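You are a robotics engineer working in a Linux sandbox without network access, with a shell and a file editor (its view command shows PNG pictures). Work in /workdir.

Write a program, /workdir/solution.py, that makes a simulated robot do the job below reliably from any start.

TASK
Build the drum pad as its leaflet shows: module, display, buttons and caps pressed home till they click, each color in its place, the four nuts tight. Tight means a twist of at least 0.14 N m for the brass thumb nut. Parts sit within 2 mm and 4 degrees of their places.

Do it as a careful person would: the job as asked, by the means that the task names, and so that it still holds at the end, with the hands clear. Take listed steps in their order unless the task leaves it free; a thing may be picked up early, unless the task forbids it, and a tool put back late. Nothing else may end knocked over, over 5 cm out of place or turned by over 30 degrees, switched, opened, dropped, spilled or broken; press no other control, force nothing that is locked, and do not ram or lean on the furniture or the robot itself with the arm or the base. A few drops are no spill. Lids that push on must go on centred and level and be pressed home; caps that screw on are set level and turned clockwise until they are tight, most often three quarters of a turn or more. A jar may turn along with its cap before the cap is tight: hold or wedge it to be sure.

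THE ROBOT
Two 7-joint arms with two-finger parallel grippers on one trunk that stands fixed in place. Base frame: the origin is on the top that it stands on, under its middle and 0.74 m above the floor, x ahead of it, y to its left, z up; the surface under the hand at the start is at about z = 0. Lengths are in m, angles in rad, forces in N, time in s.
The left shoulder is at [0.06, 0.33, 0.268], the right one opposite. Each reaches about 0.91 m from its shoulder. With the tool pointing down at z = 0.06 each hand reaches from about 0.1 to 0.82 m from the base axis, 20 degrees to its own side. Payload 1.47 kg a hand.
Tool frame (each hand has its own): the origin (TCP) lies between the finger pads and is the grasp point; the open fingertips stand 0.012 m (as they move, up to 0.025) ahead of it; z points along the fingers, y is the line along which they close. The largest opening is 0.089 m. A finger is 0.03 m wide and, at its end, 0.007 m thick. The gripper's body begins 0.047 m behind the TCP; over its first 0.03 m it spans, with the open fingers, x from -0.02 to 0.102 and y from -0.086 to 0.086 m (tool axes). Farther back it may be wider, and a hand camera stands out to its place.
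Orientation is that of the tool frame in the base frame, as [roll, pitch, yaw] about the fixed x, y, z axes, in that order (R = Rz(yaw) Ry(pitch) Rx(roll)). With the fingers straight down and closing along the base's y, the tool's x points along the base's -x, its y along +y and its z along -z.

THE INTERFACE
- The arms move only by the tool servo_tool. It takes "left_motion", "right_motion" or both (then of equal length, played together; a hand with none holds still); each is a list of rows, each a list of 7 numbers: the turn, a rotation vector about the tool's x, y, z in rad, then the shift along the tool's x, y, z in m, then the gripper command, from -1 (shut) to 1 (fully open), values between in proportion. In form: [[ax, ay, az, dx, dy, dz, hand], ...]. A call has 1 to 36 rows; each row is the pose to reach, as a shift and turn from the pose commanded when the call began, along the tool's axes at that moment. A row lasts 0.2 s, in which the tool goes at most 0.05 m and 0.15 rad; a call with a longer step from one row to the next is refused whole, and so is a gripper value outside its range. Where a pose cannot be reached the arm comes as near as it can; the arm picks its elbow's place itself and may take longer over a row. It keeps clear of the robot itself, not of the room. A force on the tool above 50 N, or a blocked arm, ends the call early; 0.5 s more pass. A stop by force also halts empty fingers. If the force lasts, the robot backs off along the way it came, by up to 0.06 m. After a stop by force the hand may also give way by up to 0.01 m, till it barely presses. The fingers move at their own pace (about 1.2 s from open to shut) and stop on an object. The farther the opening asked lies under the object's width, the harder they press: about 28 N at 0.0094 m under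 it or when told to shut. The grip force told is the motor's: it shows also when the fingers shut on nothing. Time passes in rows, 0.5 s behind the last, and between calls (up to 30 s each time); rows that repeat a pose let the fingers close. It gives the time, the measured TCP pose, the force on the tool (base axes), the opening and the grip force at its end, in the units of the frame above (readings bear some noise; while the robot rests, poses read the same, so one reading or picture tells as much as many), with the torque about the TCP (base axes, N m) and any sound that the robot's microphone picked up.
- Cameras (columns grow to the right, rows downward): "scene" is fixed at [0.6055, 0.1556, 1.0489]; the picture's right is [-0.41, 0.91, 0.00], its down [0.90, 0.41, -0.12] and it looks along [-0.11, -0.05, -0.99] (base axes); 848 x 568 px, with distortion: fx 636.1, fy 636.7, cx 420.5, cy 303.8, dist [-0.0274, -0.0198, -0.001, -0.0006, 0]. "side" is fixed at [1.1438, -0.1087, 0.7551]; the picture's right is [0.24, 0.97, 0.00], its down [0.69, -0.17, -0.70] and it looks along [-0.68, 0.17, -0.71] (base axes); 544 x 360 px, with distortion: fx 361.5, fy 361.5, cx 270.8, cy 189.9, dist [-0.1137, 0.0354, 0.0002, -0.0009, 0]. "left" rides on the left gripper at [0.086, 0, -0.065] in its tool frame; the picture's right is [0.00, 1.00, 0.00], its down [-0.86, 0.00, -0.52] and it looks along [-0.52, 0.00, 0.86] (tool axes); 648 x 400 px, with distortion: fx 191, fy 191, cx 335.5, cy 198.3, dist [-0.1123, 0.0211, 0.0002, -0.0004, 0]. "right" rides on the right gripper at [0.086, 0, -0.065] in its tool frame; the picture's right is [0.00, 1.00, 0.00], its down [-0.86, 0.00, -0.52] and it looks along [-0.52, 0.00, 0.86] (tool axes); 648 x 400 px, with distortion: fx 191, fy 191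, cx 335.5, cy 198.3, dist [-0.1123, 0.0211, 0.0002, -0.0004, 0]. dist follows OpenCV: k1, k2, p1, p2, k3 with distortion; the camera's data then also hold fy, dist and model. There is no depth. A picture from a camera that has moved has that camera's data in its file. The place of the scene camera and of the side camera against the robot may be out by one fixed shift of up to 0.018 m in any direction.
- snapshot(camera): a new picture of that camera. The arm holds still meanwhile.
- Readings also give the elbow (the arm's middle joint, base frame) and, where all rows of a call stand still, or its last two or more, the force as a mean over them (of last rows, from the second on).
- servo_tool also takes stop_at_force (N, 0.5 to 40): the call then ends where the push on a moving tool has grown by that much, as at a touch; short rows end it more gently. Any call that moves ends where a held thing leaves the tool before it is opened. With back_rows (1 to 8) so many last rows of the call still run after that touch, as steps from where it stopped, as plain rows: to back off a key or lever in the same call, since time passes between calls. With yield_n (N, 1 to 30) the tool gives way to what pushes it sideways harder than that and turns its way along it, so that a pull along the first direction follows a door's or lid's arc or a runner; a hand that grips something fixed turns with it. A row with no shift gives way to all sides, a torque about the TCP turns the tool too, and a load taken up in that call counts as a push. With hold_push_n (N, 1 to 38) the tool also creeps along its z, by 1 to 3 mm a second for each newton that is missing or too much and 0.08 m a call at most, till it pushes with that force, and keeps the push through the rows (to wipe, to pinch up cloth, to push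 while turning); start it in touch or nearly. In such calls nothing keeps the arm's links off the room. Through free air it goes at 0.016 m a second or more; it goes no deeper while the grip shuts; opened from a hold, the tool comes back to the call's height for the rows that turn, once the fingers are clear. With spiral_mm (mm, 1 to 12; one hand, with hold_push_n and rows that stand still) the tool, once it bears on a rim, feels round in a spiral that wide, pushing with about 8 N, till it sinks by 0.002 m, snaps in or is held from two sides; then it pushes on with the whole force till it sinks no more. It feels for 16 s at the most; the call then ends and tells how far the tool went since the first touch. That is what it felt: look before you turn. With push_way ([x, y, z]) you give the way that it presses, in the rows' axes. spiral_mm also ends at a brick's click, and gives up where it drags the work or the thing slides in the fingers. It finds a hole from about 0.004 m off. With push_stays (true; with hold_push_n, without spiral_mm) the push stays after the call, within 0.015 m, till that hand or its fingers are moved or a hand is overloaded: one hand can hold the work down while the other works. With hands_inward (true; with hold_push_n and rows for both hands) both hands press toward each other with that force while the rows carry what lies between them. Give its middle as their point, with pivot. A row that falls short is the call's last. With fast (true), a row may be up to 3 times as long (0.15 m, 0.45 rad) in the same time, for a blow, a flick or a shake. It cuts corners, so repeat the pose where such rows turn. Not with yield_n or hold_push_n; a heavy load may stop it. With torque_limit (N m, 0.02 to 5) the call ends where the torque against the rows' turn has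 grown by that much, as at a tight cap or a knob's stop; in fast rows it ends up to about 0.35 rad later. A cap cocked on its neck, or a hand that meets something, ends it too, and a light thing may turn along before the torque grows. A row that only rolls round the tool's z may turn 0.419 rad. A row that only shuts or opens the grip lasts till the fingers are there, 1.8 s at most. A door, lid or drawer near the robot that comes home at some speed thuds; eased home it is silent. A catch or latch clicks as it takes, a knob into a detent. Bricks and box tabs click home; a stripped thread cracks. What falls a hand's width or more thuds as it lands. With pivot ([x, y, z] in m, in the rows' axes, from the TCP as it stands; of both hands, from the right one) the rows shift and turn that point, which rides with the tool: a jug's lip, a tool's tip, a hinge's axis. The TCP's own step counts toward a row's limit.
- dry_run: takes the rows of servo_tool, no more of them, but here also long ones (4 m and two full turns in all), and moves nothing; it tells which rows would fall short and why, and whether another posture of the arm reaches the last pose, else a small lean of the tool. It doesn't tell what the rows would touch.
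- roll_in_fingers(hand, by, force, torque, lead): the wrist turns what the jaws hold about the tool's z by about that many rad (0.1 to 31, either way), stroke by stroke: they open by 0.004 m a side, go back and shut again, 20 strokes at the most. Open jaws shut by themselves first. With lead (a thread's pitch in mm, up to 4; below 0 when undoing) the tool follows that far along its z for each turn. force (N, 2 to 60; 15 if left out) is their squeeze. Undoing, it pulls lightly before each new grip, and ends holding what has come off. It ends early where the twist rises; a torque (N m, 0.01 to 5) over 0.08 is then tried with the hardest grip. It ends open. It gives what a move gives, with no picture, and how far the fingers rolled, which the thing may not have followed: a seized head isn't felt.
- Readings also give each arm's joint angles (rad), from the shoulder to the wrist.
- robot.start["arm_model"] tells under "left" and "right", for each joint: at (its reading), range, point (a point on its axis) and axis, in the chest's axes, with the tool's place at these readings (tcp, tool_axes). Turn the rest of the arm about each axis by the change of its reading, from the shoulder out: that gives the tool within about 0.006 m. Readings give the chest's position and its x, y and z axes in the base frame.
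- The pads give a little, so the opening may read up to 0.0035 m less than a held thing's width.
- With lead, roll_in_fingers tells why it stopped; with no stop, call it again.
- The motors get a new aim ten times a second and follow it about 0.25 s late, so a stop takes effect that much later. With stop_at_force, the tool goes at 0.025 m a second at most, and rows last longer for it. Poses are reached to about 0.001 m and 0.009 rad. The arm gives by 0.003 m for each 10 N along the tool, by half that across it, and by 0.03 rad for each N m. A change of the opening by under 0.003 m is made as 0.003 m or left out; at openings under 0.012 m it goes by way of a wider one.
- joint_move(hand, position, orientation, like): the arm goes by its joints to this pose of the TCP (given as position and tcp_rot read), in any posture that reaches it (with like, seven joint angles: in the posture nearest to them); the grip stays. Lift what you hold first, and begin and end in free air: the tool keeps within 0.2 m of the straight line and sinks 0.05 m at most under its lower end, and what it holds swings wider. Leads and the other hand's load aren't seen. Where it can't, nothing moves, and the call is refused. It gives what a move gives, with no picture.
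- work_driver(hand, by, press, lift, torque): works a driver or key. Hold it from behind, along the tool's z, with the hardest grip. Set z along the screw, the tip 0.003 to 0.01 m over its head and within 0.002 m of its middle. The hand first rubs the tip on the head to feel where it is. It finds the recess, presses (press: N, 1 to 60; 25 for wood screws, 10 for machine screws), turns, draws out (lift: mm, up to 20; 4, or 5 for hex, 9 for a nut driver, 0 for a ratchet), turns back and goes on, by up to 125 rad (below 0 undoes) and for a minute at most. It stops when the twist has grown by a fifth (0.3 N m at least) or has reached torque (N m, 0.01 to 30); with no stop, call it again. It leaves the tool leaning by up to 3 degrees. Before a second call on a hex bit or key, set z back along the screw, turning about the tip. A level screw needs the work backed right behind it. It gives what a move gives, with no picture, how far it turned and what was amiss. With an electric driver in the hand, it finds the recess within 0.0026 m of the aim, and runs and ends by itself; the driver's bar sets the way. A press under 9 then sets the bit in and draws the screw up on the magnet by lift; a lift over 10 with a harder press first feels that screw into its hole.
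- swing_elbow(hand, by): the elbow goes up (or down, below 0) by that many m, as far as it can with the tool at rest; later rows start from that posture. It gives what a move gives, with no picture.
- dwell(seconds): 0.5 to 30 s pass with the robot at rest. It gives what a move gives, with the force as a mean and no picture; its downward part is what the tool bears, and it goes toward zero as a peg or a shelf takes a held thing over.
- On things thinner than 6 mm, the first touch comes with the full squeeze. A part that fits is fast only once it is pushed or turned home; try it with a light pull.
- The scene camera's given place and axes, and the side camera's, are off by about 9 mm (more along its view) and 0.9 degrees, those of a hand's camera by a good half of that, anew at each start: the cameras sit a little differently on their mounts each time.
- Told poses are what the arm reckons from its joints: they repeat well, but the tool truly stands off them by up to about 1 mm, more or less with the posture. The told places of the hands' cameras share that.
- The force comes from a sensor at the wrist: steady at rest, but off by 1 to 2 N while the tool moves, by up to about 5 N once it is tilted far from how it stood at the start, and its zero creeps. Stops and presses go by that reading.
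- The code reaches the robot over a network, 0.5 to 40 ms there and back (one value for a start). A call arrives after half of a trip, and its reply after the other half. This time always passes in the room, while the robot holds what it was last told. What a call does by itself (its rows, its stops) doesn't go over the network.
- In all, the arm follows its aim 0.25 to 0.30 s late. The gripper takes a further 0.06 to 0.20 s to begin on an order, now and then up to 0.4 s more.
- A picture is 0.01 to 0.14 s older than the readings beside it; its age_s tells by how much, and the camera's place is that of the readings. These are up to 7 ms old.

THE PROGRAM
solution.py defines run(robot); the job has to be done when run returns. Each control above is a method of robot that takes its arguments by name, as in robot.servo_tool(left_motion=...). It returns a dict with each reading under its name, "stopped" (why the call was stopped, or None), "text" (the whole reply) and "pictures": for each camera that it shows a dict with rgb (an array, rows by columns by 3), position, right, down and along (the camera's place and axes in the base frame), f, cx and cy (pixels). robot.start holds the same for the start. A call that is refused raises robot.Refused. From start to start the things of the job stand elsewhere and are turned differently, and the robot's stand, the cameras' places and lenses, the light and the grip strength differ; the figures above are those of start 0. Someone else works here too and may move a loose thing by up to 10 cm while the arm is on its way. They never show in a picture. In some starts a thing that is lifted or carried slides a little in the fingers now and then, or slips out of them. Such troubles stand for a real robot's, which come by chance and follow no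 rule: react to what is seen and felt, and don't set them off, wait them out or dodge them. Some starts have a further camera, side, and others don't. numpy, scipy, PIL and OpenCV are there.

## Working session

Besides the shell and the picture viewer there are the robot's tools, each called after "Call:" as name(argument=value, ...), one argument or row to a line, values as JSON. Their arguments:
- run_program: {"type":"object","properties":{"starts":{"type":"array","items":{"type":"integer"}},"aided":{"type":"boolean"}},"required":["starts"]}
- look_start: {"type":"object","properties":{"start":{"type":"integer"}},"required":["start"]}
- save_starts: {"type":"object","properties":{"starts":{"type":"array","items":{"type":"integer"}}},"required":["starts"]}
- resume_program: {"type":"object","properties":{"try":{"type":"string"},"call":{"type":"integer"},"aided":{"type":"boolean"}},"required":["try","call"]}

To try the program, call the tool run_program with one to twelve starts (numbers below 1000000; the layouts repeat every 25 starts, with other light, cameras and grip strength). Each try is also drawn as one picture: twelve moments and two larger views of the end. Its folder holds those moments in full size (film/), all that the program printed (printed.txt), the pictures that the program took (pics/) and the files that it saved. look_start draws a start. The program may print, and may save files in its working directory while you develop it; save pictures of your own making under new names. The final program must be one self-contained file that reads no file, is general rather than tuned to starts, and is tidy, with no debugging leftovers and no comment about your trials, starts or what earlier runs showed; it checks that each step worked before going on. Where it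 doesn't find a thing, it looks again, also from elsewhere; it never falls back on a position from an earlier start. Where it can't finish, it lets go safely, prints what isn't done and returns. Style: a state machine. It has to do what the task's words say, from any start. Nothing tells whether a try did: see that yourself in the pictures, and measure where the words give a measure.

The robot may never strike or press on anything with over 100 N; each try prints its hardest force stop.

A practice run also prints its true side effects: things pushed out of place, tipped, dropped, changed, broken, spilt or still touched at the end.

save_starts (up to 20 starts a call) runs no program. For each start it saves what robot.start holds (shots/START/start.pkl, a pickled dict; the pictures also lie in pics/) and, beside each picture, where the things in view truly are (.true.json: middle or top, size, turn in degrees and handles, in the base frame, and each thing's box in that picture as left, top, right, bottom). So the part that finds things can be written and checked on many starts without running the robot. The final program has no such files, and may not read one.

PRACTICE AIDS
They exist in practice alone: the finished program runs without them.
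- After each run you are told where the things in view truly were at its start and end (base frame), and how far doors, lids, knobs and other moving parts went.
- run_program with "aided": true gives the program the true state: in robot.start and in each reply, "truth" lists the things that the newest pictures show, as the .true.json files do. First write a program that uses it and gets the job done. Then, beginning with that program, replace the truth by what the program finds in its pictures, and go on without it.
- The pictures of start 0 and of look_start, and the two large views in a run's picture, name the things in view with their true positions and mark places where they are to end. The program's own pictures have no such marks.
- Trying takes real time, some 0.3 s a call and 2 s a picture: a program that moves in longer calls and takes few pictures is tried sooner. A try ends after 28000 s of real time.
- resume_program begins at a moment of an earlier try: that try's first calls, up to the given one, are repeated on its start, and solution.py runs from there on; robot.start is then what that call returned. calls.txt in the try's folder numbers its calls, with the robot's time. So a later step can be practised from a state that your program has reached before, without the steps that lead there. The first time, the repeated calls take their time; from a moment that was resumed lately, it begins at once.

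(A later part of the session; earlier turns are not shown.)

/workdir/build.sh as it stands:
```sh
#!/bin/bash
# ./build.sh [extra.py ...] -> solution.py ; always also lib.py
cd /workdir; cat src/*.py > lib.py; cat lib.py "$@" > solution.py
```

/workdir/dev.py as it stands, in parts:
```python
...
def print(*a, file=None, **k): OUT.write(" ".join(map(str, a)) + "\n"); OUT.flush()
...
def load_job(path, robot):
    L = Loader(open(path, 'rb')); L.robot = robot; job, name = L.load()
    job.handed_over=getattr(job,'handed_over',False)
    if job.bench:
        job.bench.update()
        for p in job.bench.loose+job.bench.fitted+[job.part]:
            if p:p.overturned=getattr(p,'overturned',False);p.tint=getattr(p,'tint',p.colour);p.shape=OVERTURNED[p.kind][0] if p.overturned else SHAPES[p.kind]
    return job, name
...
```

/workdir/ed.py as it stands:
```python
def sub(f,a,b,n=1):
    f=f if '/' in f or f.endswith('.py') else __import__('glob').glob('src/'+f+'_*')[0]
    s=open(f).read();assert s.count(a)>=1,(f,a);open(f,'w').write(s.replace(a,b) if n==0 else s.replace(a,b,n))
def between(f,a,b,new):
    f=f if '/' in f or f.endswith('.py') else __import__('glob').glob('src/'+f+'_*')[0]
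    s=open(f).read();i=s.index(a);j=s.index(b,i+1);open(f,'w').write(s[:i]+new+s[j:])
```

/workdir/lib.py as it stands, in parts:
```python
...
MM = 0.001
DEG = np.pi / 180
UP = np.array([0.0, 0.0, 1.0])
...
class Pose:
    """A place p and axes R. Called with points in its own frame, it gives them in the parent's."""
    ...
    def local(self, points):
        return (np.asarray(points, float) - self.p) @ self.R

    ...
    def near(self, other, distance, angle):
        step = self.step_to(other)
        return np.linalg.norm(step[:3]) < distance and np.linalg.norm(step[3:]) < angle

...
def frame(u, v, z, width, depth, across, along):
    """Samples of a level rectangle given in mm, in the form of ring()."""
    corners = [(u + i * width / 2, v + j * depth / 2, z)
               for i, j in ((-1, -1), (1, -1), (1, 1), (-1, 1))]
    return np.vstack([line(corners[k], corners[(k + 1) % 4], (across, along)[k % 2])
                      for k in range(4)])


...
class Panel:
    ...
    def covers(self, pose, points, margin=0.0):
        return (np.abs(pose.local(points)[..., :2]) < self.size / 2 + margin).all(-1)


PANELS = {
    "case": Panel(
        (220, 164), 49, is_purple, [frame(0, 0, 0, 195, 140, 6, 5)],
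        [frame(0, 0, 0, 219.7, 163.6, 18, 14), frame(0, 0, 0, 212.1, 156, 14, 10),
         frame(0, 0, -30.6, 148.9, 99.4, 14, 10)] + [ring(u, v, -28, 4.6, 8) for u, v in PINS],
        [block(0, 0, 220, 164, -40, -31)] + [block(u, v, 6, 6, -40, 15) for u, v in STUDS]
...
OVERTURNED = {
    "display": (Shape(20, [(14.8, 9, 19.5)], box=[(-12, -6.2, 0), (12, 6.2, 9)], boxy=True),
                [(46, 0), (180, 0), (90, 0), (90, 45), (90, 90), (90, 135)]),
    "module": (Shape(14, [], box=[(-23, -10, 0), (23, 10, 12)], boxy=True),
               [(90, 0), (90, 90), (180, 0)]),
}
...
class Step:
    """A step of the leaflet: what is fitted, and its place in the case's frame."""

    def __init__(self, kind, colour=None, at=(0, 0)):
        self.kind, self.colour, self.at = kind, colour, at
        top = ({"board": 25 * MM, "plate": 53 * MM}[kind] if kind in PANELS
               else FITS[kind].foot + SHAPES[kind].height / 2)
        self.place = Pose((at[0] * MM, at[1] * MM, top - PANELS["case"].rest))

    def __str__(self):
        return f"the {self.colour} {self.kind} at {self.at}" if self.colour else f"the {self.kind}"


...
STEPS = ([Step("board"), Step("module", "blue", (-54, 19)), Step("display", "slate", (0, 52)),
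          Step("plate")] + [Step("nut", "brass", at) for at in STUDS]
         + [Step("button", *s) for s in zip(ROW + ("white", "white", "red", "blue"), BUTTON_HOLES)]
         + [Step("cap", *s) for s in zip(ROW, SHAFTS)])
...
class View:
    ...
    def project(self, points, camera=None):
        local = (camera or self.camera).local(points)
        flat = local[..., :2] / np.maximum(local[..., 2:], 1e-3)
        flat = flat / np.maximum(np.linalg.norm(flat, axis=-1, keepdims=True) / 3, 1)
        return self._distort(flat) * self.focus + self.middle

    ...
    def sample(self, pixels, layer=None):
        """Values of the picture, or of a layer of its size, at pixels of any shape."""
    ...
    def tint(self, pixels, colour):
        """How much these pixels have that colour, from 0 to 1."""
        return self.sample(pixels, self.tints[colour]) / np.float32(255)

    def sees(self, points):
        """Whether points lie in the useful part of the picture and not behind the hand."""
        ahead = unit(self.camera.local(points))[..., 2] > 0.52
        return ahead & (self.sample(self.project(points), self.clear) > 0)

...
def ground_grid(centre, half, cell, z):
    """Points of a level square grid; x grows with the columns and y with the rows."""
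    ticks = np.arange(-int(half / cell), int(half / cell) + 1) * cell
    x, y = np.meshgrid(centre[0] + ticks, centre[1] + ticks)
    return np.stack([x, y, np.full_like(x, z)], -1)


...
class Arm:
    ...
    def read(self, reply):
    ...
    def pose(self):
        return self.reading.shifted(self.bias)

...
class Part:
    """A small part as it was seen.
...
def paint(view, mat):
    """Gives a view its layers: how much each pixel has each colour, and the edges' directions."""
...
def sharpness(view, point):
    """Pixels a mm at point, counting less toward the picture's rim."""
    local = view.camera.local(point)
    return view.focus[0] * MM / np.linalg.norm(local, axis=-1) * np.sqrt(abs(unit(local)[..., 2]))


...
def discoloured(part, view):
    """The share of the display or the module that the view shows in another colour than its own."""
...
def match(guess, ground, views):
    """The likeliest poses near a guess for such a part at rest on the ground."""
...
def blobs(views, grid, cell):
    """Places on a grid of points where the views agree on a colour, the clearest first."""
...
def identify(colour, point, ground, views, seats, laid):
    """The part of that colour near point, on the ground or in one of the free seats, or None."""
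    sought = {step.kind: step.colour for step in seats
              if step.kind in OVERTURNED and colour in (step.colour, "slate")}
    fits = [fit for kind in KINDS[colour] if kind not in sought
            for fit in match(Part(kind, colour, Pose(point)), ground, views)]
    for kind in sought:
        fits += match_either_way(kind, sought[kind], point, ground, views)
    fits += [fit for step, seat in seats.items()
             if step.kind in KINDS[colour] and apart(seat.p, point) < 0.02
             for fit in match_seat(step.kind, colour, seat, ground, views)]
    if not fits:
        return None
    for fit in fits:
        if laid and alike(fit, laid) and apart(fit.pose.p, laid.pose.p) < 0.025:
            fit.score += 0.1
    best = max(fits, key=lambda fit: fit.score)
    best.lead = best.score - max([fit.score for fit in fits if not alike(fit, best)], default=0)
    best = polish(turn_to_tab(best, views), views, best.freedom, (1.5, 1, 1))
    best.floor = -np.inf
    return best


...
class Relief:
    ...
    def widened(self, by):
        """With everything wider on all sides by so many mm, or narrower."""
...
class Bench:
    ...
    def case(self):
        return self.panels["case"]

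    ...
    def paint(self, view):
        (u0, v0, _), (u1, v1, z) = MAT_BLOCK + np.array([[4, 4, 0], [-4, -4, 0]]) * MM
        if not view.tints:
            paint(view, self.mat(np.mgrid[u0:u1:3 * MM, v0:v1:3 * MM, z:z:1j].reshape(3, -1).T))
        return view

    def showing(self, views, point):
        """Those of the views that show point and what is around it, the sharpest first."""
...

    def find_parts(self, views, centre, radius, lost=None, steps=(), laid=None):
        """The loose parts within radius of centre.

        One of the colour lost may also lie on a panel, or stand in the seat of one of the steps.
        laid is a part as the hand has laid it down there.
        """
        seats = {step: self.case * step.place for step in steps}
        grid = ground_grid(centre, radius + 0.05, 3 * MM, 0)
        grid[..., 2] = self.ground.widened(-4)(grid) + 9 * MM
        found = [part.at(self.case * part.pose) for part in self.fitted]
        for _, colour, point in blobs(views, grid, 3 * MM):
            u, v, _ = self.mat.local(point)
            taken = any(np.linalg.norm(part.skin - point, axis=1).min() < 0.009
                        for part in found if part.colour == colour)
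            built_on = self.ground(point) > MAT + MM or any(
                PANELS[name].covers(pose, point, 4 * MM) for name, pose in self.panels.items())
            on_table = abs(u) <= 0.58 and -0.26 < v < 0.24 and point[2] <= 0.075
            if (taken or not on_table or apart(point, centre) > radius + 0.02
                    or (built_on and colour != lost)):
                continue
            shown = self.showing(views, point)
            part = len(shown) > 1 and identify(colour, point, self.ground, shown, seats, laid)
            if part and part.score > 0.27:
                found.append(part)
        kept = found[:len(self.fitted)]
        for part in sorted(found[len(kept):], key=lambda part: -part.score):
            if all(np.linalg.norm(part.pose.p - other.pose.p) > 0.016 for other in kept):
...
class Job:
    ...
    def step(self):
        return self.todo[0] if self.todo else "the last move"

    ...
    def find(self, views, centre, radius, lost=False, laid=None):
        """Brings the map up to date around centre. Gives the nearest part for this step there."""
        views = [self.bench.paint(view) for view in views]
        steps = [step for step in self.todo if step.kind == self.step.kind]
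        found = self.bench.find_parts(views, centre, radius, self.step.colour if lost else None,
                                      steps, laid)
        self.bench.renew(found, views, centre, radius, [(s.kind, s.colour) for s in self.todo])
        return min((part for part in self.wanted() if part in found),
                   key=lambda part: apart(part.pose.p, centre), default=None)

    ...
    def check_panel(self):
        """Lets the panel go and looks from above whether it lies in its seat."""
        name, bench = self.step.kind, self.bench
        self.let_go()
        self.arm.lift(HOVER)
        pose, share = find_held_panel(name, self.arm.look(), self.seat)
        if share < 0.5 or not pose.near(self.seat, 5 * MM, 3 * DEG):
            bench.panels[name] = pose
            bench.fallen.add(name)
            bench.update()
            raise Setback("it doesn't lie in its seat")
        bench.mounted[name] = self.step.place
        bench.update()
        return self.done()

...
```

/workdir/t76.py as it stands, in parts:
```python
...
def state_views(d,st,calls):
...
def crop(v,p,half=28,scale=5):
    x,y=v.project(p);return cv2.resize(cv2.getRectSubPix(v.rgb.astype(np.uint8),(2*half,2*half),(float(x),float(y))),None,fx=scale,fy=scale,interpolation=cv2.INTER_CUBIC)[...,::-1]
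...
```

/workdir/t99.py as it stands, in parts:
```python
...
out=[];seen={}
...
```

Call:
run_program(
  starts=[250,223,219,220,222,225,102,106,217,200],
)

```text
start 250: the program ran to its end; ended at 215 s after 154 calls; force stops 0; side effects: none; picture: runs/036_start250/film.png
truly, at the start (base frame, m): encoder board middle [0.193, 0.158, 0.045], turned 135.0 degrees; face plate middle [0.619, -0.244, 0.025], turned 135.0 degrees; controller module middle [0.569, 0.014, 0.016], turned -129.0 degrees; round display middle [0.578, -0.081, 0.019], turned -94.0 degrees; brass thumb nut middle [0.575, 0.089, 0.016], turned 166.0 degrees; brass thumb nut middle [0.673, -0.136, 0.016], turned 174.0 degrees; brass thumb nut middle [0.722, -0.038, 0.009], turned 141.0 degrees; brass thumb nut middle [0.351, 0.115, 0.016], turned 29.0 degrees; arcade button middle [0.294, 0.271, 0.023], turned 53.0 degrees; arcade button middle [0.34, 0.346, 0.018], turned 27.0 degrees; arcade button middle [0.223, 0.315, 0.028], turned 135.0 degrees; arcade button middle [0.376, 0.277, 0.023], turned 177.0 degrees; arcade button middle [0.269, 0.361, 0.028], turned 135.0 degrees; arcade button middle [0.415, 0.185, 0.023], turned -24.0 degrees; arcade button middle [0.336, 0.17, 0.023], turned -62.0 degrees; arcade button middle [0.478, 0.154, 0.023], turned -94.0 degrees
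truly, at the end (base frame, m): encoder board middle [0.421, -0.017, 0.045], turned 135.0 degrees; face plate middle [0.421, -0.017, 0.051], turned 135.0 degrees; controller module middle [0.446, -0.069, 0.034], turned 135.0 degrees; round display middle [0.384, -0.054, 0.041], turned 136.0 degrees; brass thumb nut middle [0.575, 0.089, 0.016], turned 166.0 degrees; brass thumb nut middle [0.673, -0.136, 0.016], turned 174.0 degrees; brass thumb nut middle [0.722, -0.038, 0.009], turned 141.0 degrees; brass thumb nut middle [0.352, 0.115, 0.016], turned 29.0 degrees; arcade button middle [0.292, 0.273, 0.022], turned 113.0 degrees; arcade button middle [0.34, 0.345, 0.018], turned 17.0 degrees; arcade button middle [0.223, 0.315, 0.028], turned 135.0 degrees; arcade button middle [0.376, 0.274, 0.023], turned -118.0 degrees; arcade button middle [0.269, 0.361, 0.028], turned 135.0 degrees; arcade button middle [0.414, 0.182, 0.023], turned -89.0 degrees; arcade button middle [0.334, 0.169, 0.023], turned -127.0 degrees; arcade button middle [0.475, 0.154, 0.023], turned -159.0 degrees

start 223: the program ran to its end; ended at 605 s after 322 calls; force stops 0; side effects: none; picture: runs/036_start223/film.png
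truly, at the start (base frame, m): encoder board middle [0.448, 0.175, 0.045], turned 90.0 degrees; face plate middle [0.465, -0.41, 0.025], turned 90.0 degrees; controller module middle [0.669, -0.273, 0.016], turned -75.0 degrees; round display middle [0.665, 0.032, 0.019], turned -111.0 degrees; brass thumb nut middle [0.562, -0.27, 0.016], turned -128.0 degrees; brass thumb nut middle [0.589, -0.401, 0.016], turned -17.0 degrees; brass thumb nut middle [0.541, 0.14, 0.016], turned 173.0 degrees; brass thumb nut middle [0.646, 0.158, 0.016], turned -3.0 degrees; arcade button middle [0.562, 0.204, 0.022], turned -166.0 degrees; arcade button middle [0.597, 0.009, 0.022], turned -128.0 degrees; arcade button middle [0.56, 0.258, 0.022], turned 66.0 degrees; arcade button middle [0.546, 0.033, 0.023], turned 162.0 degrees; arcade button middle [0.664, 0.273, 0.022], turned 3.0 degrees; arcade button middle [0.614, 0.102, 0.023], turned 168.0 degrees; arcade button middle [0.548, 0.095, 0.023], turned 129.0 degrees; arcade button middle [0.672, 0.091, 0.021], turned -70.0 degrees
truly, at the end (base frame, m): encoder board middle [0.486, -0.109, 0.045], turned 90.0 degrees; face plate middle [0.465, -0.41, 0.025], turned 90.0 degrees; controller module middle [0.521, -0.197, 0.03], turned 25.0 degrees; round display middle [0.665, 0.032, 0.019], turned -111.0 degrees; brass thumb nut middle [0.562, -0.27, 0.016], turned -128.0 degrees; brass thumb nut middle [0.589, -0.401, 0.016], turned -17.0 degrees; brass thumb nut middle [0.541, 0.14, 0.016], turned 173.0 degrees; brass thumb nut middle [0.646, 0.158, 0.016], turned -3.0 degrees; arcade button middle [0.562, 0.204, 0.022], turned -166.0 degrees; arcade button middle [0.597, 0.009, 0.022], turned -128.0 degrees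; arcade button middle [0.56, 0.258, 0.022], turned 66.0 degrees; arcade button middle [0.546, 0.033, 0.023], turned 162.0 degrees; arcade button middle [0.664, 0.273, 0.022], turned 3.0 degrees; arcade button middle [0.614, 0.102, 0.023], turned 168.0 degrees; arcade button middle [0.548, 0.095, 0.023], turned 129.0 degrees; arcade button middle [0.672, 0.091, 0.021], turned -70.0 degrees

start 219: the program ran to its end; ended at 205 s after 139 calls; force stops 0; side effects: none; picture: runs/036_start219/film.png
truly, at the start (base frame, m): encoder board middle [0.448, 0.275, 0.045], turned 90.0 degrees; face plate middle [0.465, -0.31, 0.025], turned 90.0 degrees; controller module middle [0.635, -0.015, 0.016], turned -98.0 degrees; round display middle [0.6, 0.103, 0.019], turned -54.0 degrees; brass thumb nut middle [0.607, 0.17, 0.016], turned -132.0 degrees; brass thumb nut middle [0.594, -0.004, 0.016], turned 59.0 degrees; brass thumb nut middle [0.497, 0.14, 0.016], turned 87.0 degrees; brass thumb nut middle [0.645, 0.062, 0.016], turned 90.0 degrees; arcade button middle [0.58, 0.245, 0.028], turned 90.0 degrees; arcade button middle [0.645, 0.305, 0.028], turned 90.0 degrees; arcade button middle [0.58, 0.365, 0.028], turned 90.0 degrees; arcade button middle [0.699, 0.173, 0.013], turned -1.0 degrees; arcade button middle [0.645, 0.365, 0.028], turned 90.0 degrees; arcade button middle [0.565, 0.3, 0.022], turned 62.0 degrees; arcade button middle [0.551, 0.178, 0.023], turned -43.0 degrees; arcade button middle [0.644, 0.232, 0.023], turned 145.0 degrees
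truly, at the end (base frame, m): encoder board middle [0.486, -0.01, 0.045], turned 90.0 degrees; face plate middle [0.486, -0.009, 0.051], turned 90.0 degrees; controller module middle [0.467, -0.064, 0.033], turned 90.0 degrees; round display middle [0.434, -0.01, 0.041], turned 89.0 degrees; brass thumb nut middle [0.607, 0.17, 0.016], turned -132.0 degrees; brass thumb nut middle [0.594, -0.004, 0.016], turned 59.0 degrees; brass thumb nut middle [0.497, 0.14, 0.016], turned 87.0 degrees; brass thumb nut middle [0.645, 0.062, 0.016], turned 90.0 degrees; arcade button middle [0.58, 0.245, 0.028], turned 90.0 degrees; arcade button middle [0.645, 0.305, 0.028], turned 90.0 degrees; arcade button middle [0.58, 0.365, 0.028], turned 90.0 degrees; arcade button middle [0.699, 0.173, 0.013], turned -1.0 degrees; arcade button middle [0.645, 0.365, 0.028], turned 90.0 degrees; arcade button middle [0.565, 0.3, 0.022], turned 62.0 degrees; arcade button middle [0.551, 0.178, 0.023], turned -43.0 degrees; arcade button middle [0.644, 0.232, 0.023], turned 145.0 degrees

start 220: the program ran to its end; ended at 212 s after 146 calls; force stops 0; side effects: none; picture: runs/036_start220/film.png
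truly, at the start (base frame, m): encoder board middle [0.448, 0.325, 0.045], turned 90.0 degrees; face plate middle [0.465, -0.26, 0.025], turned 90.0 degrees; controller module middle [0.663, -0.113, 0.016], turned -180.0 degrees; round display middle [0.618, 0.159, 0.019], turned -7.0 degrees; brass thumb nut middle [0.595, -0.139, 0.016], turned -35.0 degrees; brass thumb nut middle [0.598, 0.005, 0.016], turned 71.0 degrees; brass thumb nut middle [0.526, -0.103, 0.016], turned 55.0 degrees; brass thumb nut middle [0.595, 0.101, 0.016], turned -58.0 degrees; arcade button middle [0.597, 0.306, 0.022], turned -159.0 degrees; arcade button middle [0.645, 0.355, 0.028], turned 90.0 degrees; arcade button middle [0.568, 0.375, 0.022], turned -120.0 degrees; arcade button middle [0.66, -0.003, 0.023], turned -95.0 degrees; arcade button middle [0.645, 0.415, 0.028], turned 90.0 degrees; arcade button middle [0.687, 0.278, 0.018], turned -2.0 degrees; arcade button middle [0.535, 0.198, 0.022], turned -123.0 degrees; arcade button middle [0.476, 0.203, 0.023], turned 26.0 degrees
truly, at the end (base frame, m): encoder board middle [0.485, 0.04, 0.045], turned 90.0 degrees; face plate middle [0.486, 0.04, 0.051], turned 90.0 degrees; controller module middle [0.467, -0.015, 0.033], turned 90.0 degrees; round display middle [0.433, 0.039, 0.041], turned 90.0 degrees; brass thumb nut middle [0.595, -0.139, 0.016], turned -35.0 degrees; brass thumb nut middle [0.598, 0.005, 0.016], turned 71.0 degrees; brass thumb nut middle [0.526, -0.103, 0.016], turned 55.0 degrees; brass thumb nut middle [0.595, 0.101, 0.016], turned -58.0 degrees; arcade button middle [0.597, 0.306, 0.022], turned -159.0 degrees; arcade button middle [0.645, 0.355, 0.028], turned 90.0 degrees; arcade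 button middle [0.568, 0.375, 0.022], turned -120.0 degrees; arcade button middle [0.66, -0.003, 0.023], turned -95.0 degrees; arcade button middle [0.645, 0.415, 0.028], turned 90.0 degrees; arcade button middle [0.687, 0.276, 0.018], turned -21.0 degrees; arcade button middle [0.535, 0.198, 0.022], turned -123.0 degrees; arcade button middle [0.476, 0.203, 0.023], turned 26.0 degrees

start 222: the program ran to its end; ended at 212 s after 139 calls; force stops 0; side effects: none; picture: runs/036_start222/film.png
truly, at the start (base frame, m): encoder board middle [0.448, 0.175, 0.045], turned 90.0 degrees; face plate middle [0.465, -0.41, 0.025], turned 90.0 degrees; controller module middle [0.611, -0.273, 0.016], turned 103.0 degrees; round display middle [0.674, 0.013, 0.019], turned -153.0 degrees; brass thumb nut middle [0.646, -0.409, 0.016], turned 78.0 degrees; brass thumb nut middle [0.686, -0.233, 0.009], turned 99.0 degrees; brass thumb nut middle [0.525, -0.252, 0.016], turned -111.0 degrees; brass thumb nut middle [0.654, -0.301, 0.016], turned 72.0 degrees; arcade button middle [0.592, 0.069, 0.023], turned -179.0 degrees; arcade button middle [0.645, 0.205, 0.028], turned 90.0 degrees; arcade button middle [0.565, 0.268, 0.023], turned -78.0 degrees; arcade button middle [0.48, 0.041, 0.023], turned 64.0 degrees; arcade button middle [0.671, 0.247, 0.023], turned -91.0 degrees; arcade button middle [0.58, 0.205, 0.028], turned 90.0 degrees; arcade button middle [0.535, 0.032, 0.023], turned 72.0 degrees; arcade button middle [0.645, 0.145, 0.028], turned 90.0 degrees
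truly, at the end (base frame, m): encoder board middle [0.485, -0.111, 0.045], turned 90.0 degrees; face plate middle [0.486, -0.11, 0.051], turned 90.0 degrees; controller module middle [0.467, -0.165, 0.033], turned 90.0 degrees; round display middle [0.433, -0.111, 0.041], turned 91.0 degrees; brass thumb nut middle [0.646, -0.409, 0.016], turned 78.0 degrees; brass thumb nut middle [0.686, -0.233, 0.009], turned 99.0 degrees; brass thumb nut middle [0.525, -0.252, 0.016], turned -111.0 degrees; brass thumb nut middle [0.654, -0.301, 0.016], turned 72.0 degrees; arcade button middle [0.592, 0.071, 0.022], turned 121.0 degrees; arcade button middle [0.645, 0.205, 0.028], turned 90.0 degrees; arcade button middle [0.562, 0.268, 0.022], turned -138.0 degrees; arcade button middle [0.477, 0.043, 0.023], turned 129.0 degrees; arcade button middle [0.668, 0.247, 0.023], turned -156.0 degrees; arcade button middle [0.58, 0.205, 0.028], turned 90.0 degrees; arcade button middle [0.532, 0.033, 0.023], turned 137.0 degrees; arcade button middle [0.645, 0.145, 0.028], turned 90.0 degrees

start 225: the program ran to its end; ended at 223 s after 161 calls; force stops 0; side effects: none; picture: runs/036_start225/film.png
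truly, at the start (base frame, m): encoder board middle [0.193, 0.158, 0.045], turned 135.0 degrees; face plate middle [0.619, -0.244, 0.025], turned 135.0 degrees; controller module middle [0.569, 0.014, 0.016], turned -129.0 degrees; round display middle [0.578, -0.081, 0.019], turned -94.0 degrees; brass thumb nut middle [0.575, 0.09, 0.016], turned 166.0 degrees; brass thumb nut middle [0.673, -0.135, 0.016], turned 174.0 degrees; brass thumb nut middle [0.722, -0.038, 0.009], turned 141.0 degrees; brass thumb nut middle [0.351, 0.115, 0.016], turned 29.0 degrees; arcade button middle [0.294, 0.271, 0.023], turned 53.0 degrees; arcade button middle [0.34, 0.346, 0.018], turned 27.0 degrees; arcade button middle [0.223, 0.315, 0.028], turned 135.0 degrees; arcade button middle [0.376, 0.277, 0.023], turned 177.0 degrees; arcade button middle [0.269, 0.361, 0.028], turned 135.0 degrees; arcade button middle [0.415, 0.186, 0.023], turned -24.0 degrees; arcade button middle [0.336, 0.17, 0.023], turned -62.0 degrees; arcade button middle [0.478, 0.154, 0.023], turned -94.0 degrees
truly, at the end (base frame, m): encoder board middle [0.421, -0.018, 0.045], turned 135.0 degrees; face plate middle [0.421, -0.018, 0.051], turned 135.0 degrees; controller module middle [0.445, -0.07, 0.033], turned 135.0 degrees; round display middle [0.384, -0.055, 0.041], turned 134.0 degrees; brass thumb nut middle [0.575, 0.09, 0.016], turned 166.0 degrees; brass thumb nut middle [0.673, -0.136, 0.016], turned 174.0 degrees; brass thumb nut middle [0.722, -0.038, 0.009], turned 141.0 degrees; brass thumb nut middle [0.351, 0.115, 0.016], turned 29.0 degrees; arcade button middle [0.292, 0.273, 0.022], turned 113.0 degrees; arcade button middle [0.34, 0.345, 0.018], turned 17.0 degrees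; arcade button middle [0.223, 0.315, 0.028], turned 135.0 degrees; arcade button middle [0.376, 0.274, 0.023], turned -118.0 degrees; arcade button middle [0.269, 0.361, 0.028], turned 135.0 degrees; arcade button middle [0.414, 0.182, 0.023], turned -89.0 degrees; arcade button middle [0.333, 0.169, 0.023], turned -127.0 degrees; arcade button middle [0.475, 0.154, 0.023], turned -159.0 degrees

start 102: the program ran to its end; ended at 285 s after 198 calls; force stops 0; side effects: none; picture: runs/036_start102/film.png
truly, at the start (base frame, m): encoder board middle [0.193, 0.087, 0.045], turned 135.0 degrees; face plate middle [0.619, -0.315, 0.025], turned 135.0 degrees; controller module middle [0.528, -0.209, 0.016], turned -133.0 degrees; round display middle [0.663, -0.045, 0.015], turned 73.0 degrees; brass thumb nut middle [0.65, -0.144, 0.016], turned 130.0 degrees; brass thumb nut middle [0.612, -0.103, 0.016], turned -19.0 degrees; brass thumb nut middle [0.454, 0.065, 0.016], turned -151.0 degrees; brass thumb nut middle [0.484, 0.167, 0.007], turned -117.0 degrees; arcade button middle [0.315, 0.107, 0.022], turned 84.0 degrees; arcade button middle [0.311, 0.247, 0.028], turned 135.0 degrees; arcade button middle [0.223, 0.244, 0.028], turned 135.0 degrees; arcade button middle [0.603, -0.013, 0.022], turned 70.0 degrees; arcade button middle [0.269, 0.29, 0.028], turned 135.0 degrees; arcade button middle [0.286, 0.201, 0.023], turned 24.0 degrees; arcade button middle [0.34, 0.046, 0.022], turned -78.0 degrees; arcade button middle [0.372, 0.183, 0.023], turned 179.0 degrees
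truly, at the end (base frame, m): encoder board middle [0.421, -0.089, 0.045], turned 135.0 degrees; face plate middle [0.421, -0.089, 0.051], turned 135.0 degrees; controller module middle [0.446, -0.141, 0.033], turned 135.0 degrees; round display middle [0.384, -0.126, 0.041], turned 135.0 degrees; brass thumb nut middle [0.65, -0.144, 0.016], turned 131.0 degrees; brass thumb nut middle [0.613, -0.103, 0.016], turned -19.0 degrees; brass thumb nut middle [0.454, 0.065, 0.016], turned -151.0 degrees; brass thumb nut middle [0.484, 0.167, 0.007], turned -117.0 degrees; arcade button middle [0.315, 0.107, 0.022], turned 84.0 degrees; arcade button middle [0.311, 0.248, 0.028], turned 135.0 degrees; arcade button middle [0.223, 0.244, 0.028], turned 135.0 degrees; arcade button middle [0.603, -0.013, 0.022], turned 70.0 degrees; arcade button middle [0.269, 0.29, 0.028], turned 135.0 degrees; arcade button middle [0.287, 0.201, 0.023], turned 24.0 degrees; arcade button middle [0.34, 0.046, 0.022], turned -78.0 degrees; arcade button middle [0.372, 0.183, 0.023], turned 179.0 degrees

start 106: the program ran to its end; ended at 224 s after 168 calls; force stops 0; side effects: none; picture: runs/036_start106/film.png
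truly, at the start (base frame, m): encoder board middle [0.448, 0.175, 0.045], turned 90.0 degrees; face plate middle [0.465, -0.41, 0.025], turned 90.0 degrees; controller module middle [0.633, 0.036, 0.016], turned -33.0 degrees; round display middle [0.548, -0.264, 0.019], turned -26.0 degrees; brass thumb nut middle [0.618, -0.25, 0.016], turned -4.0 degrees; brass thumb nut middle [0.626, -0.091, 0.016], turned -23.0 degrees; brass thumb nut middle [0.491, 0.035, 0.016], turned -94.0 degrees; brass thumb nut middle [0.591, -0.174, 0.016], turned 10.0 degrees; arcade button middle [0.542, 0.038, 0.023], turned -84.0 degrees; arcade button middle [0.63, 0.202, 0.023], turned -77.0 degrees; arcade button middle [0.58, 0.265, 0.028], turned 90.0 degrees; arcade button middle [0.652, 0.098, 0.023], turned -7.0 degrees; arcade button middle [0.645, 0.265, 0.028], turned 90.0 degrees; arcade button middle [0.606, -0.023, 0.023], turned 111.0 degrees; arcade button middle [0.567, 0.164, 0.023], turned 82.0 degrees; arcade button middle [0.645, 0.145, 0.028], turned 90.0 degrees
truly, at the end (base frame, m): encoder board middle [0.485, -0.111, 0.045], turned 90.0 degrees; face plate middle [0.485, -0.11, 0.051], turned 90.0 degrees; controller module middle [0.466, -0.165, 0.033], turned 90.0 degrees; round display middle [0.433, -0.111, 0.041], turned 90.0 degrees; brass thumb nut middle [0.618, -0.25, 0.016], turned -4.0 degrees; brass thumb nut middle [0.626, -0.091, 0.016], turned -23.0 degrees; brass thumb nut middle [0.491, 0.035, 0.016], turned -94.0 degrees; brass thumb nut middle [0.591, -0.174, 0.016], turned 10.0 degrees; arcade button middle [0.54, 0.038, 0.022], turned -144.0 degrees; arcade button middle [0.633, 0.203, 0.022], turned -16.0 degrees; arcade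 button middle [0.58, 0.265, 0.028], turned 90.0 degrees; arcade button middle [0.652, 0.094, 0.023], turned -72.0 degrees; arcade button middle [0.645, 0.265, 0.028], turned 90.0 degrees; arcade button middle [0.603, -0.024, 0.023], turned 176.0 degrees; arcade button middle [0.564, 0.165, 0.023], turned 148.0 degrees; arcade button middle [0.645, 0.145, 0.028], turned 90.0 degrees

start 217: the program ran to its end; ended at 233 s after 162 calls; force stops 0; side effects: none; picture: runs/036_start217/film.png
truly, at the start (base frame, m): encoder board middle [0.448, 0.175, 0.045], turned 90.0 degrees; face plate middle [0.465, -0.41, 0.025], turned 90.0 degrees; controller module middle [0.658, -0.211, 0.016], turned 175.0 degrees; round display middle [0.584, 0.037, 0.019], turned -145.0 degrees; brass thumb nut middle [0.537, 0.038, 0.016], turned -26.0 degrees; brass thumb nut middle [0.705, -0.383, 0.007], turned 20.0 degrees; brass thumb nut middle [0.631, -0.301, 0.016], turned -39.0 degrees; brass thumb nut middle [0.567, 0.084, 0.016], turned 155.0 degrees; arcade button middle [0.557, 0.148, 0.023], turned -17.0 degrees; arcade button middle [0.643, 0.015, 0.022], turned 59.0 degrees; arcade button middle [0.565, 0.264, 0.023], turned -34.0 degrees; arcade button middle [0.698, -0.157, 0.013], turned -29.0 degrees; arcade button middle [0.651, 0.221, 0.023], turned -97.0 degrees; arcade button middle [0.626, -0.042, 0.023], turned 43.0 degrees; arcade button middle [0.469, 0.048, 0.023], turned -85.0 degrees; arcade button middle [0.669, 0.08, 0.021], turned -96.0 degrees
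truly, at the end (base frame, m): encoder board middle [0.485, -0.111, 0.045], turned 90.0 degrees; face plate middle [0.484, -0.11, 0.051], turned 90.0 degrees; controller module middle [0.467, -0.165, 0.033], turned 90.0 degrees; round display middle [0.433, -0.111, 0.041], turned 90.0 degrees; brass thumb nut middle [0.537, 0.038, 0.016], turned -26.0 degrees; brass thumb nut middle [0.705, -0.383, 0.007], turned 20.0 degrees; brass thumb nut middle [0.631, -0.301, 0.016], turned -39.0 degrees; brass thumb nut middle [0.567, 0.084, 0.016], turned 155.0 degrees; arcade button middle [0.557, 0.148, 0.023], turned -17.0 degrees; arcade button middle [0.643, 0.015, 0.023], turned 59.0 degrees; arcade button middle [0.565, 0.264, 0.023], turned -34.0 degrees; arcade button middle [0.698, -0.157, 0.013], turned -29.0 degrees; arcade button middle [0.651, 0.221, 0.023], turned -97.0 degrees; arcade button middle [0.626, -0.042, 0.023], turned 43.0 degrees; arcade button middle [0.469, 0.049, 0.023], turned -86.0 degrees; arcade button middle [0.669, 0.08, 0.021], turned -96.0 degrees

start 200: the program ran to its end; ended at 215 s after 150 calls; force stops 0; side effects: none; picture: runs/036_start200/film.png
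truly, at the start (base frame, m): encoder board middle [0.193, 0.158, 0.045], turned 135.0 degrees; face plate middle [0.619, -0.244, 0.025], turned 135.0 degrees; controller module middle [0.569, 0.014, 0.016], turned -129.0 degrees; round display middle [0.578, -0.081, 0.019], turned -94.0 degrees; brass thumb nut middle [0.575, 0.09, 0.016], turned 166.0 degrees; brass thumb nut middle [0.673, -0.135, 0.016], turned 174.0 degrees; brass thumb nut middle [0.722, -0.038, 0.009], turned 141.0 degrees; brass thumb nut middle [0.351, 0.115, 0.016], turned 29.0 degrees; arcade button middle [0.294, 0.271, 0.023], turned 53.0 degrees; arcade button middle [0.34, 0.346, 0.018], turned 27.0 degrees; arcade button middle [0.223, 0.315, 0.028], turned 135.0 degrees; arcade button middle [0.376, 0.277, 0.023], turned 177.0 degrees; arcade button middle [0.269, 0.361, 0.028], turned 135.0 degrees; arcade button middle [0.415, 0.186, 0.023], turned -24.0 degrees; arcade button middle [0.336, 0.17, 0.023], turned -62.0 degrees; arcade button middle [0.478, 0.154, 0.023], turned -94.0 degrees
truly, at the end (base frame, m): encoder board middle [0.421, -0.018, 0.045], turned 135.0 degrees; face plate middle [0.421, -0.017, 0.051], turned 135.0 degrees; controller module middle [0.445, -0.07, 0.033], turned 135.0 degrees; round display middle [0.384, -0.054, 0.041], turned 135.0 degrees; brass thumb nut middle [0.575, 0.09, 0.016], turned 166.0 degrees; brass thumb nut middle [0.673, -0.136, 0.016], turned 174.0 degrees; brass thumb nut middle [0.722, -0.038, 0.009], turned 141.0 degrees; brass thumb nut middle [0.351, 0.115, 0.016], turned 29.0 degrees; arcade button middle [0.292, 0.273, 0.022], turned 113.0 degrees; arcade button middle [0.34, 0.345, 0.018], turned 17.0 degrees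; arcade button middle [0.223, 0.315, 0.028], turned 135.0 degrees; arcade button middle [0.376, 0.274, 0.023], turned -118.0 degrees; arcade button middle [0.269, 0.361, 0.028], turned 135.0 degrees; arcade button middle [0.414, 0.182, 0.023], turned -89.0 degrees; arcade button middle [0.333, 0.169, 0.023], turned -127.0 degrees; arcade button middle [0.475, 0.154, 0.023], turned -159.0 degrees
```

```bash
cd /workdir; ./sm 36 | cut -c1-150 | grep -v "^$" | head -60; for d in runs/036_start*; do grep -A14 "check_panel" $d/out.txt | grep -E "check_panel|fit_edges" | awk '/STATE/{printf "\n%s ",$6;n=0;next} n++<1{printf "%s",substr($0,18)}'; done
```

```text
== runs/036_start102 Not done: the brass nut at (-100, -72), the brass nut at (100, 72), th | END 284.9 real 721 rss 364 16
#171 hops 3 slate display(0,52)
== runs/036_start106 Not done: the brass nut at (-100, -72), the brass nut at (100, 72), th | END 224.1 real 621 rss 378 16
#141 hops 3 slate display(0,52)
== runs/036_start200 Not done: the brass nut at (-100, -72), the brass nut at (100, 72), th | END 214.9 real 607 rss 371 16
#121 hops 2 slate display(0,52)
== runs/036_start217 Not done: the brass nut at (-100, -72), the brass nut at (100, 72), th | END 233.1 real 570 rss 376 16
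#139 hops 3 slate display(0,52)
== runs/036_start219 Not done: the brass nut at (-100, -72), the brass nut at (100, 72), th | END 204.7 real 549 rss 377 16
== runs/036_start220 Not done: the brass nut at (-100, -72), the brass nut at (100, 72), th | END 212.3 real 582 rss 378 16
== runs/036_start222 Not done: the brass nut at (-100, -72), the brass nut at (100, 72), th | END 212.3 real 587 rss 373 16
== runs/036_start223 Not done: the blue module at (-54, 19), the slate display at (0, 52),  | END 605.2 real 1403 rss 365 19
  #68 {'stopped': 'stopped in row 15: the held thing left the tool; the commanded pose is now the measured'}
#68 fit_part blue module(-54,19): it left the fingers
#71 search blue module(-54,19)
#97 search blue module(-54,19): it is nowhere to be seen
#102 search blue module(-54,19)
#128 search blue module(-54,19): it is nowhere to be seen
#132 search blue module(-54,19)
#158 search blue module(-54,19): it is nowhere to be seen
#163 search blue module(-54,19)
#189 search blue module(-54,19): it is nowhere to be seen
#192 search blue module(-54,19)
#219 search blue module(-54,19): it is nowhere to be seen
#224 search blue module(-54,19)
#251 search blue module(-54,19): it is nowhere to be seen
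#255 search blue module(-54,19)
#286 search blue module(-54,19): it is nowhere to be seen
#289 search blue module(-54,19)
#318 search blue module(-54,19): it is nowhere to be seen
== runs/036_start225 Not done: the brass nut at (-100, -72), the brass nut at (100, 72), th | END 223.4 real 608 rss 377 16
#133 hops 3 slate display(0,52)
== runs/036_start250 Not done: the brass nut at (-100, -72), the brass nut at (100, 72), th | END 214.7 real 586 rss 365 16

board share 0.96 [ 0.51 -0.46 -0.49  0.09 -0.18 -0.01]
plate share 0.78 [-0.16  0.02  0.23  0.03 -0.28  0.15]
board share 0.96 [ 0.15 -0.22 -0.72 -0.06 -0.57  0.02]
plate share 0.90 [-0.56  0.25 -0.54 -0.08  0.11 -0.01]
board share 0.97 [ 0.7  -0.17  0.35 -0.1  -0.09 -0.  ]
plate share 0.89 [ 0.82  0.89  0.46  0.07 -0.14 -0.04]
board share 0.91 [ 0.69  0.12  0.05 -0.08 -0.46 -0.07]
plate share 0.91 [-0.79  0.79  0.28 -0.05 -0.07  0.03]
board share 0.95 [ 0.58  0.39  0.1  -0.03 -0.23 -0.13]
plate share 0.97 [0.48 0.56 0.21 0.08 0.16 0.  ]
board share 0.99 [-0.3  -0.7   0.48 -0.05 -0.51  0.02]
plate share 0.89 [ 0.26  0.39  0.28 -0.05 -0.09 -0.  ]
board share 0.98 [ 0.75 -0.55  0.12 -0.09 -0.51 -0.08]
plate share 0.62 [ 0.68  0.79 -0.14 -0.08  0.31 -0.02]
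board share 0.94 [ 0.62  1.18 -0.27  0.18 -0.25 -0.03]
board share 0.97 [-0.74  0.69  0.66 -0.08  0.25 -0.07]
plate share 0.83 [ 0.07  0.05  0.07  0.13 -0.14 -0.12]
board share 0.96 [ 0.34  0.43 -0.15  0.05 -0.34  0.02]
plate share 0.88 [ 0.51  0.34  0.36 -0.14  0.16 -0.07]
```

```bash
cd /workdir && sed -n '/STATE #6[0-9] /,/STATE #97/p' runs/036_start223/out.txt | cut -c1-140 | grep -v "servo" | head -40; cat > t123.py <<'E'
from t76 import *
d='runs/036_start223'
job,V=state_views(d,'71_search.pkl',range(71,98))
p=np.array([0.521,-0.197,0.03])
S=[v for v in V if v.arm and v.sees(p[None])[0]]
print([(v.call,round(float(sharpness(v,p)),2)) for v in S],[v.call for v in job.bench.showing(V[1:],p)])
S.sort(key=lambda v:-sharpness(v,p))
row=[crop(v,p,45,4) for v in S[:5]]+[crop(V[0],p,30,6)]
row+=[0*row[0]]*(6-len(row))
cv2.imwrite('v/a.png',np.vstack([np.hstack(row[:3]),np.hstack(row[3:])]))
E
python3 t123.py
```

```text
STATE #62 104.0 take_part the blue module at (-54, 19) wall 376
STATE #67 114.5 fit_part the blue module at (-54, 19) wall 386
SETBACK the blue module at (-54, 19) it left the fingers
Setback with the blue module at (-54, 19): it left the fingers.
STATE #68 117.9 recover the blue module at (-54, 19) wall 393
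STATE #71 121.8 search the blue module at (-54, 19) wall 397
     #72 look scene
     #74 look right
     #76 look right
     #78 look right
     #80 look right
     #82 look right
     #84 look right
     #87 look left
     #89 look left
     #91 look left
     #93 look left
     #95 look left
     #97 look left
SETBACK the blue module at (-54, 19) it is nowhere to be seen
Setback with the blue module at (-54, 19): it is nowhere to be seen.
STATE #97 147.1 recover the blue module at (-54, 19) wall 518
[(78, 0.74), (80, 0.44), (82, 0.74), (84, 0.97), (89, 0.37), (91, 0.59)] [84, 82, 78, 91]
```

View /workdir/v/a.png

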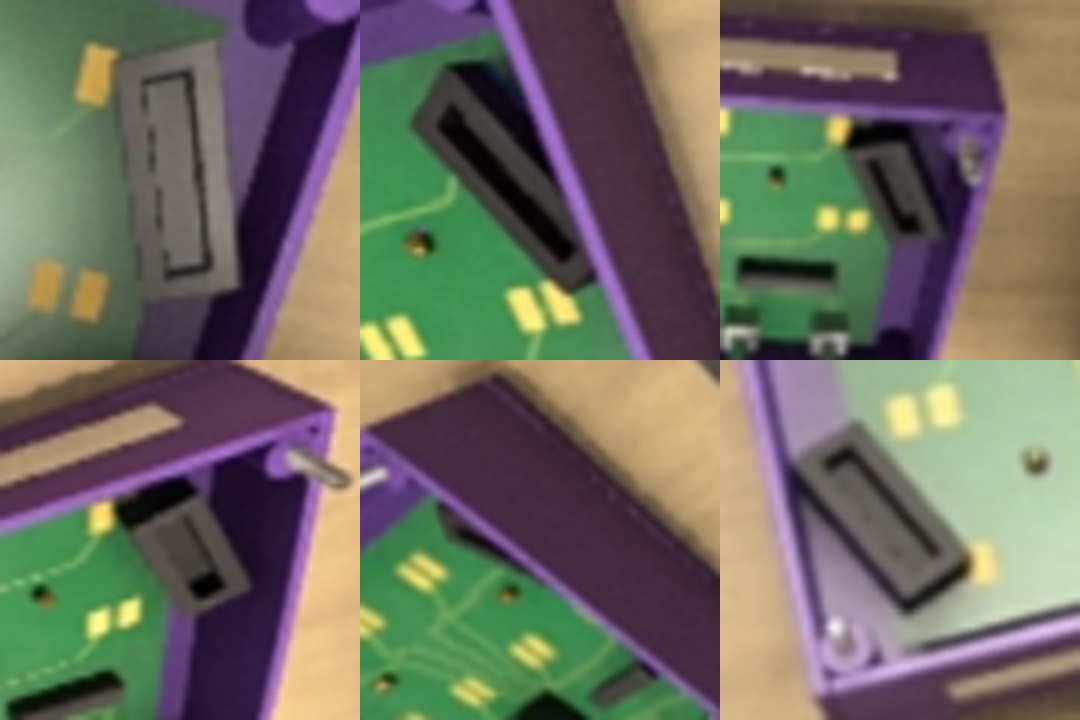

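```bash
cd /workdir && cat > t124.py <<'E'
import glob,re,collections,os
C=collections.Counter();N=0;per=collections.Counter()
for d in sorted(glob.glob('runs/0*_start*')):
    run=int(d[5:8])
    if run not in(19,21,26,27,28,30,34,36):continue
    f=d+('/out.txt' if os.path.exists(d+'/out.txt') else '/printed.txt');T=open(f).read();N+=1
    ev=re.findall(r'Setback with the (?:\w+ )?(board|plate|module|display|nut|button|cap)[^:]*: (it left the fingers|it doesn.t sit|it doesn.t show as)',T)
    for k,w in ev:C[k,w[:11]]+=1
    per[len(ev)]+=1
    if ev:print(d[5:],' '.join(k+('' if 'left' in w else '~') for k,w in ev),'|','OK' if 'All done' in T else 'not')
print(N,sorted(C.items()),per)
E
python3 t124.py
```

```text
019_start60 nut~ button | OK
019_start64 nut button | OK
019_start67 nut nut button cap~ | OK
019_start68 nut button | OK
019_start69 plate button | OK
021_start71 plate button | OK
021_start72 nut nut | OK
021_start73 cap~ | OK
021_start77 plate plate | OK
026_start102 board nut nut nut~ | not
026_start105 board | OK
026_start106 nut button~ button~ | OK
027_start111 cap cap | OK
027_start112 button button button | OK
027_start114 nut nut | OK
027_start117 plate button~ | OK
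027_start118 nut cap | OK
027_start127 button | not
028_start102 plate button | OK
028_start106 plate~ plate plate~ plate~ | not
028_start112 cap~ | OK
028_start114 button | OK
028_start117 button button button | OK
030_start127 module~ | OK
030_start200 module~ | not
030_start202 display~ | OK
030_start217 display~ | not
030_start218 nut | OK
030_start221 button | OK
034_start219 plate~ nut | not
034_start220 cap cap | not
034_start223 module~ nut nut button | not
034_start250 plate~ | not
036_start223 module | not
80 [(('board', 'it left the'), 2), (('button', "it doesn't "), 3), (('button', 'it left the'), 17), (('cap', "it doesn't "), 3), (('cap', 'it left the'), 5), (('display', "it doesn't "), 2), (('module', "it doesn't "), 3), (('module', 'it left the'), 1), (('nut', "it doesn't "), 2), (('nut', 'it left the'), 16), (('plate', "it doesn't "), 5), (('plate', 'it left the'), 7)] Counter({0: 46, 2: 14, 1: 13, 4: 4, 3: 3})
```

```bash
cd /workdir && cat > t125.py <<'E'
from t76 import *
d='runs/036_start223'
job,V=state_views(d,'71_search.pkl',range(71,98));V[0].told=job.scene_camera;b=job.bench
p=np.array([0.521,-0.197,0.03])
V=[b.paint(v) for v in V]
grid=ground_grid(b.case.p,0.15,3*MM,0);grid[...,2]=b.ground.widened(-4)(grid)+9*MM
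steps=[s for s in job.todo if s.kind=='module'];seats={s:b.case*s.place for s in steps}
for rise,c,pt in blobs(V,grid,3*MM):
    if c in('slate','blue') and PANELS['case'].covers(b.case,pt):
        sh=b.showing(V,pt);part=len(sh)>1 and identify(c,pt,b.ground,sh,seats,None)
        print(c,round(rise,2),(b.case.local(pt)/MM).round(),len(sh),part and (part.kind,part.overturned,round(part.score,2),round(part.pose.tilt/DEG),((part.pose.p-p)/MM).round()))
print('true',(b.case.local(p)/MM).round())
for v in b.showing(V,p):print(v.call,v.tint(v.project(p[None]+UP*.005),'slate'),v.sample(v.project(p[None]+UP*.005)))
sh=b.showing(V,p)
for f in match(Part('module','blue',Pose(p),True),b.ground,sh):print(round(f.score,2),round(f.pose.tilt/DEG),((f.pose.p-p)/MM).round(),round(f.pose.yaw/DEG),np.mean([discoloured(f,v) for v in sh]).round(2))
E
python3 t125.py; grep -n "module" runs/036_start223/*.txt | grep -i "true\|tilt" | head -3; ls runs/036_start223
```

```text
slate 0.27 [-78. -51. -15.] 5 ('module', True, 0.3, 180, array([-0.,  1., -0.]))
true [-88. -36. -19.]
84 [0.] [[118.671875 112.671875 106.625   ]]
82 [0.22352941] [[65.28125  60.859375 58.859375]]
78 [0.14509805] [[68.3125  65.46875 63.3125 ]]
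72 [0.57254905] [[102.125    96.7832   90.90625]]
91 [0.04313726] [[73.59766  66.96094  62.722656]]
0.3 180 [-0.  1.  0.] 24 0.07
0.3 180 [-0.  1.  0.] -156 0.07
0.08 90 [ 1. -2.  5.] 25 0.28
0.08 90 [ 0. -0.  5.] -155 0.24
calls.txt
film
film.png
out.txt
pics
printed.txt
rec.pkl
solution.py
st
```

```bash
cd /workdir && cat e2.py && cat > p1.py <<'E'
from ed import *
sub('b','''    """A step of the leaflet: what is fitted, and its place in the case's frame."""
''','''    """A step of the leaflet: what is fitted, the colours it can show, and its place in the case."""
''')
sub('b','''        self.kind, self.colour, self.at = kind, colour, at
''','''        self.kind, self.colour, self.at = kind, colour, at
        self.shades = {colour, "slate"} if kind in OVERTURNED else {colour}
''')
sub('e','''              if step.kind in OVERTURNED and colour in (step.colour, "slate")}''','''              if step.kind in OVERTURNED and colour in step.shades}''')
sub('f','''centre, radius, lost=None, steps=(), laid=None):''','''centre, radius, lost, steps, laid):''')
sub('f','''One of the colour lost may also''','''One of the colours lost may also''')
sub('f','''(built_on and colour != lost)''','''(built_on and colour not in lost)''')
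sub('h','''self.step.colour if lost else None,''','''self.step.shades if lost else (),''')
sub('h','''        if share < 0.5 or not pose.near(self.seat, 5 * MM, 3 * DEG):
''','''        high = pose.p[2] - self.seat.p[2] > 3 * MM
        if share < 0.45 or high or not pose.near(self.seat, 0.01, 2.5 * DEG):
''')
sub('dev.py','''    job.handed_over=''','''    job.todo=STEPS[len(STEPS)-len(job.todo):]
    job.handed_over=''')
E
python3 p1.py; cat > e2.py <<'E'
RESUME='/workdir/runs/036_start223/st/71_search.pkl'
STOP=lambda job,name: job.robot.clock>900 or job.step.kind=='display'
E
./build.sh dev.py e2.py; awk 'length>100' src/*.py
```

```text
def run(robot):
    global FIRM, HARDEST
    c = robot.start['clock']
    n = {108: 63, 207: 129, 677: 413, 1213: 818}[int(c)]
    robot = Recorder(robot); instrument()
    job, name = load_job('/workdir/runs/021_start70/st/%d_take_part.pkl' % n, robot); robot.n = n
    job.turned = 0; job.planner = Planner(job.bench, job.arms)
    left = len(job.todo) - (2 if n == 63 else 1)
    def stop(job, name):
        global FIRM, HARDEST
        FIRM, HARDEST = (32, 47) if job.setbacks else (10, 10)
        return len(job.todo) <= left
    globals()['STOP'] = stop
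    f = Arm.open_to
    def open_to(arm, w):
        f(arm, w)
        if w > 0 and job.turned > 22 and not job.setbacks: raise Setback('made up')
    Arm.open_to = open_to
    job.survey = getattr(job, name); job.run()
```

Call:
resume_program(
  try="036_start223",
  call=71,
  aided=true,
)

```text
start 223: the program ran to its end; ended at 669 s after 280 calls; force stops 0; side effects: none; picture: runs/037_start223/film.png
truly, at the start (base frame, m): encoder board middle [0.448, 0.175, 0.045], turned 90.0 degrees; face plate middle [0.465, -0.41, 0.025], turned 90.0 degrees; controller module middle [0.669, -0.273, 0.016], turned -75.0 degrees; round display middle [0.665, 0.032, 0.019], turned -111.0 degrees; brass thumb nut middle [0.562, -0.27, 0.016], turned -128.0 degrees; brass thumb nut middle [0.589, -0.401, 0.016], turned -17.0 degrees; brass thumb nut middle [0.541, 0.14, 0.016], turned 173.0 degrees; brass thumb nut middle [0.646, 0.158, 0.016], turned -3.0 degrees; arcade button middle [0.562, 0.204, 0.022], turned -166.0 degrees; arcade button middle [0.597, 0.009, 0.022], turned -128.0 degrees; arcade button middle [0.56, 0.258, 0.022], turned 66.0 degrees; arcade button middle [0.546, 0.033, 0.023], turned 162.0 degrees; arcade button middle [0.664, 0.273, 0.022], turned 3.0 degrees; arcade button middle [0.614, 0.102, 0.023], turned 168.0 degrees; arcade button middle [0.548, 0.095, 0.023], turned 129.0 degrees; arcade button middle [0.672, 0.091, 0.021], turned -70.0 degrees
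truly, at the end (base frame, m): encoder board middle [0.486, -0.109, 0.045], turned 90.0 degrees; face plate middle [0.465, -0.41, 0.025], turned 90.0 degrees; controller module middle [0.521, -0.197, 0.03], turned 25.0 degrees; round display middle [0.665, 0.032, 0.019], turned -111.0 degrees; brass thumb nut middle [0.562, -0.27, 0.016], turned -128.0 degrees; brass thumb nut middle [0.589, -0.401, 0.016], turned -17.0 degrees; brass thumb nut middle [0.541, 0.14, 0.016], turned 173.0 degrees; brass thumb nut middle [0.646, 0.158, 0.016], turned -3.0 degrees; arcade button middle [0.562, 0.204, 0.022], turned -166.0 degrees; arcade button middle [0.597, 0.009, 0.022], turned -128.0 degrees; arcade button middle [0.56, 0.258, 0.022], turned 66.0 degrees; arcade button middle [0.546, 0.033, 0.023], turned 162.0 degrees; arcade button middle [0.664, 0.273, 0.022], turned 3.0 degrees; arcade button middle [0.614, 0.102, 0.023], turned 168.0 degrees; arcade button middle [0.548, 0.095, 0.023], turned 129.0 degrees; arcade button middle [0.672, 0.091, 0.021], turned -70.0 degrees
```

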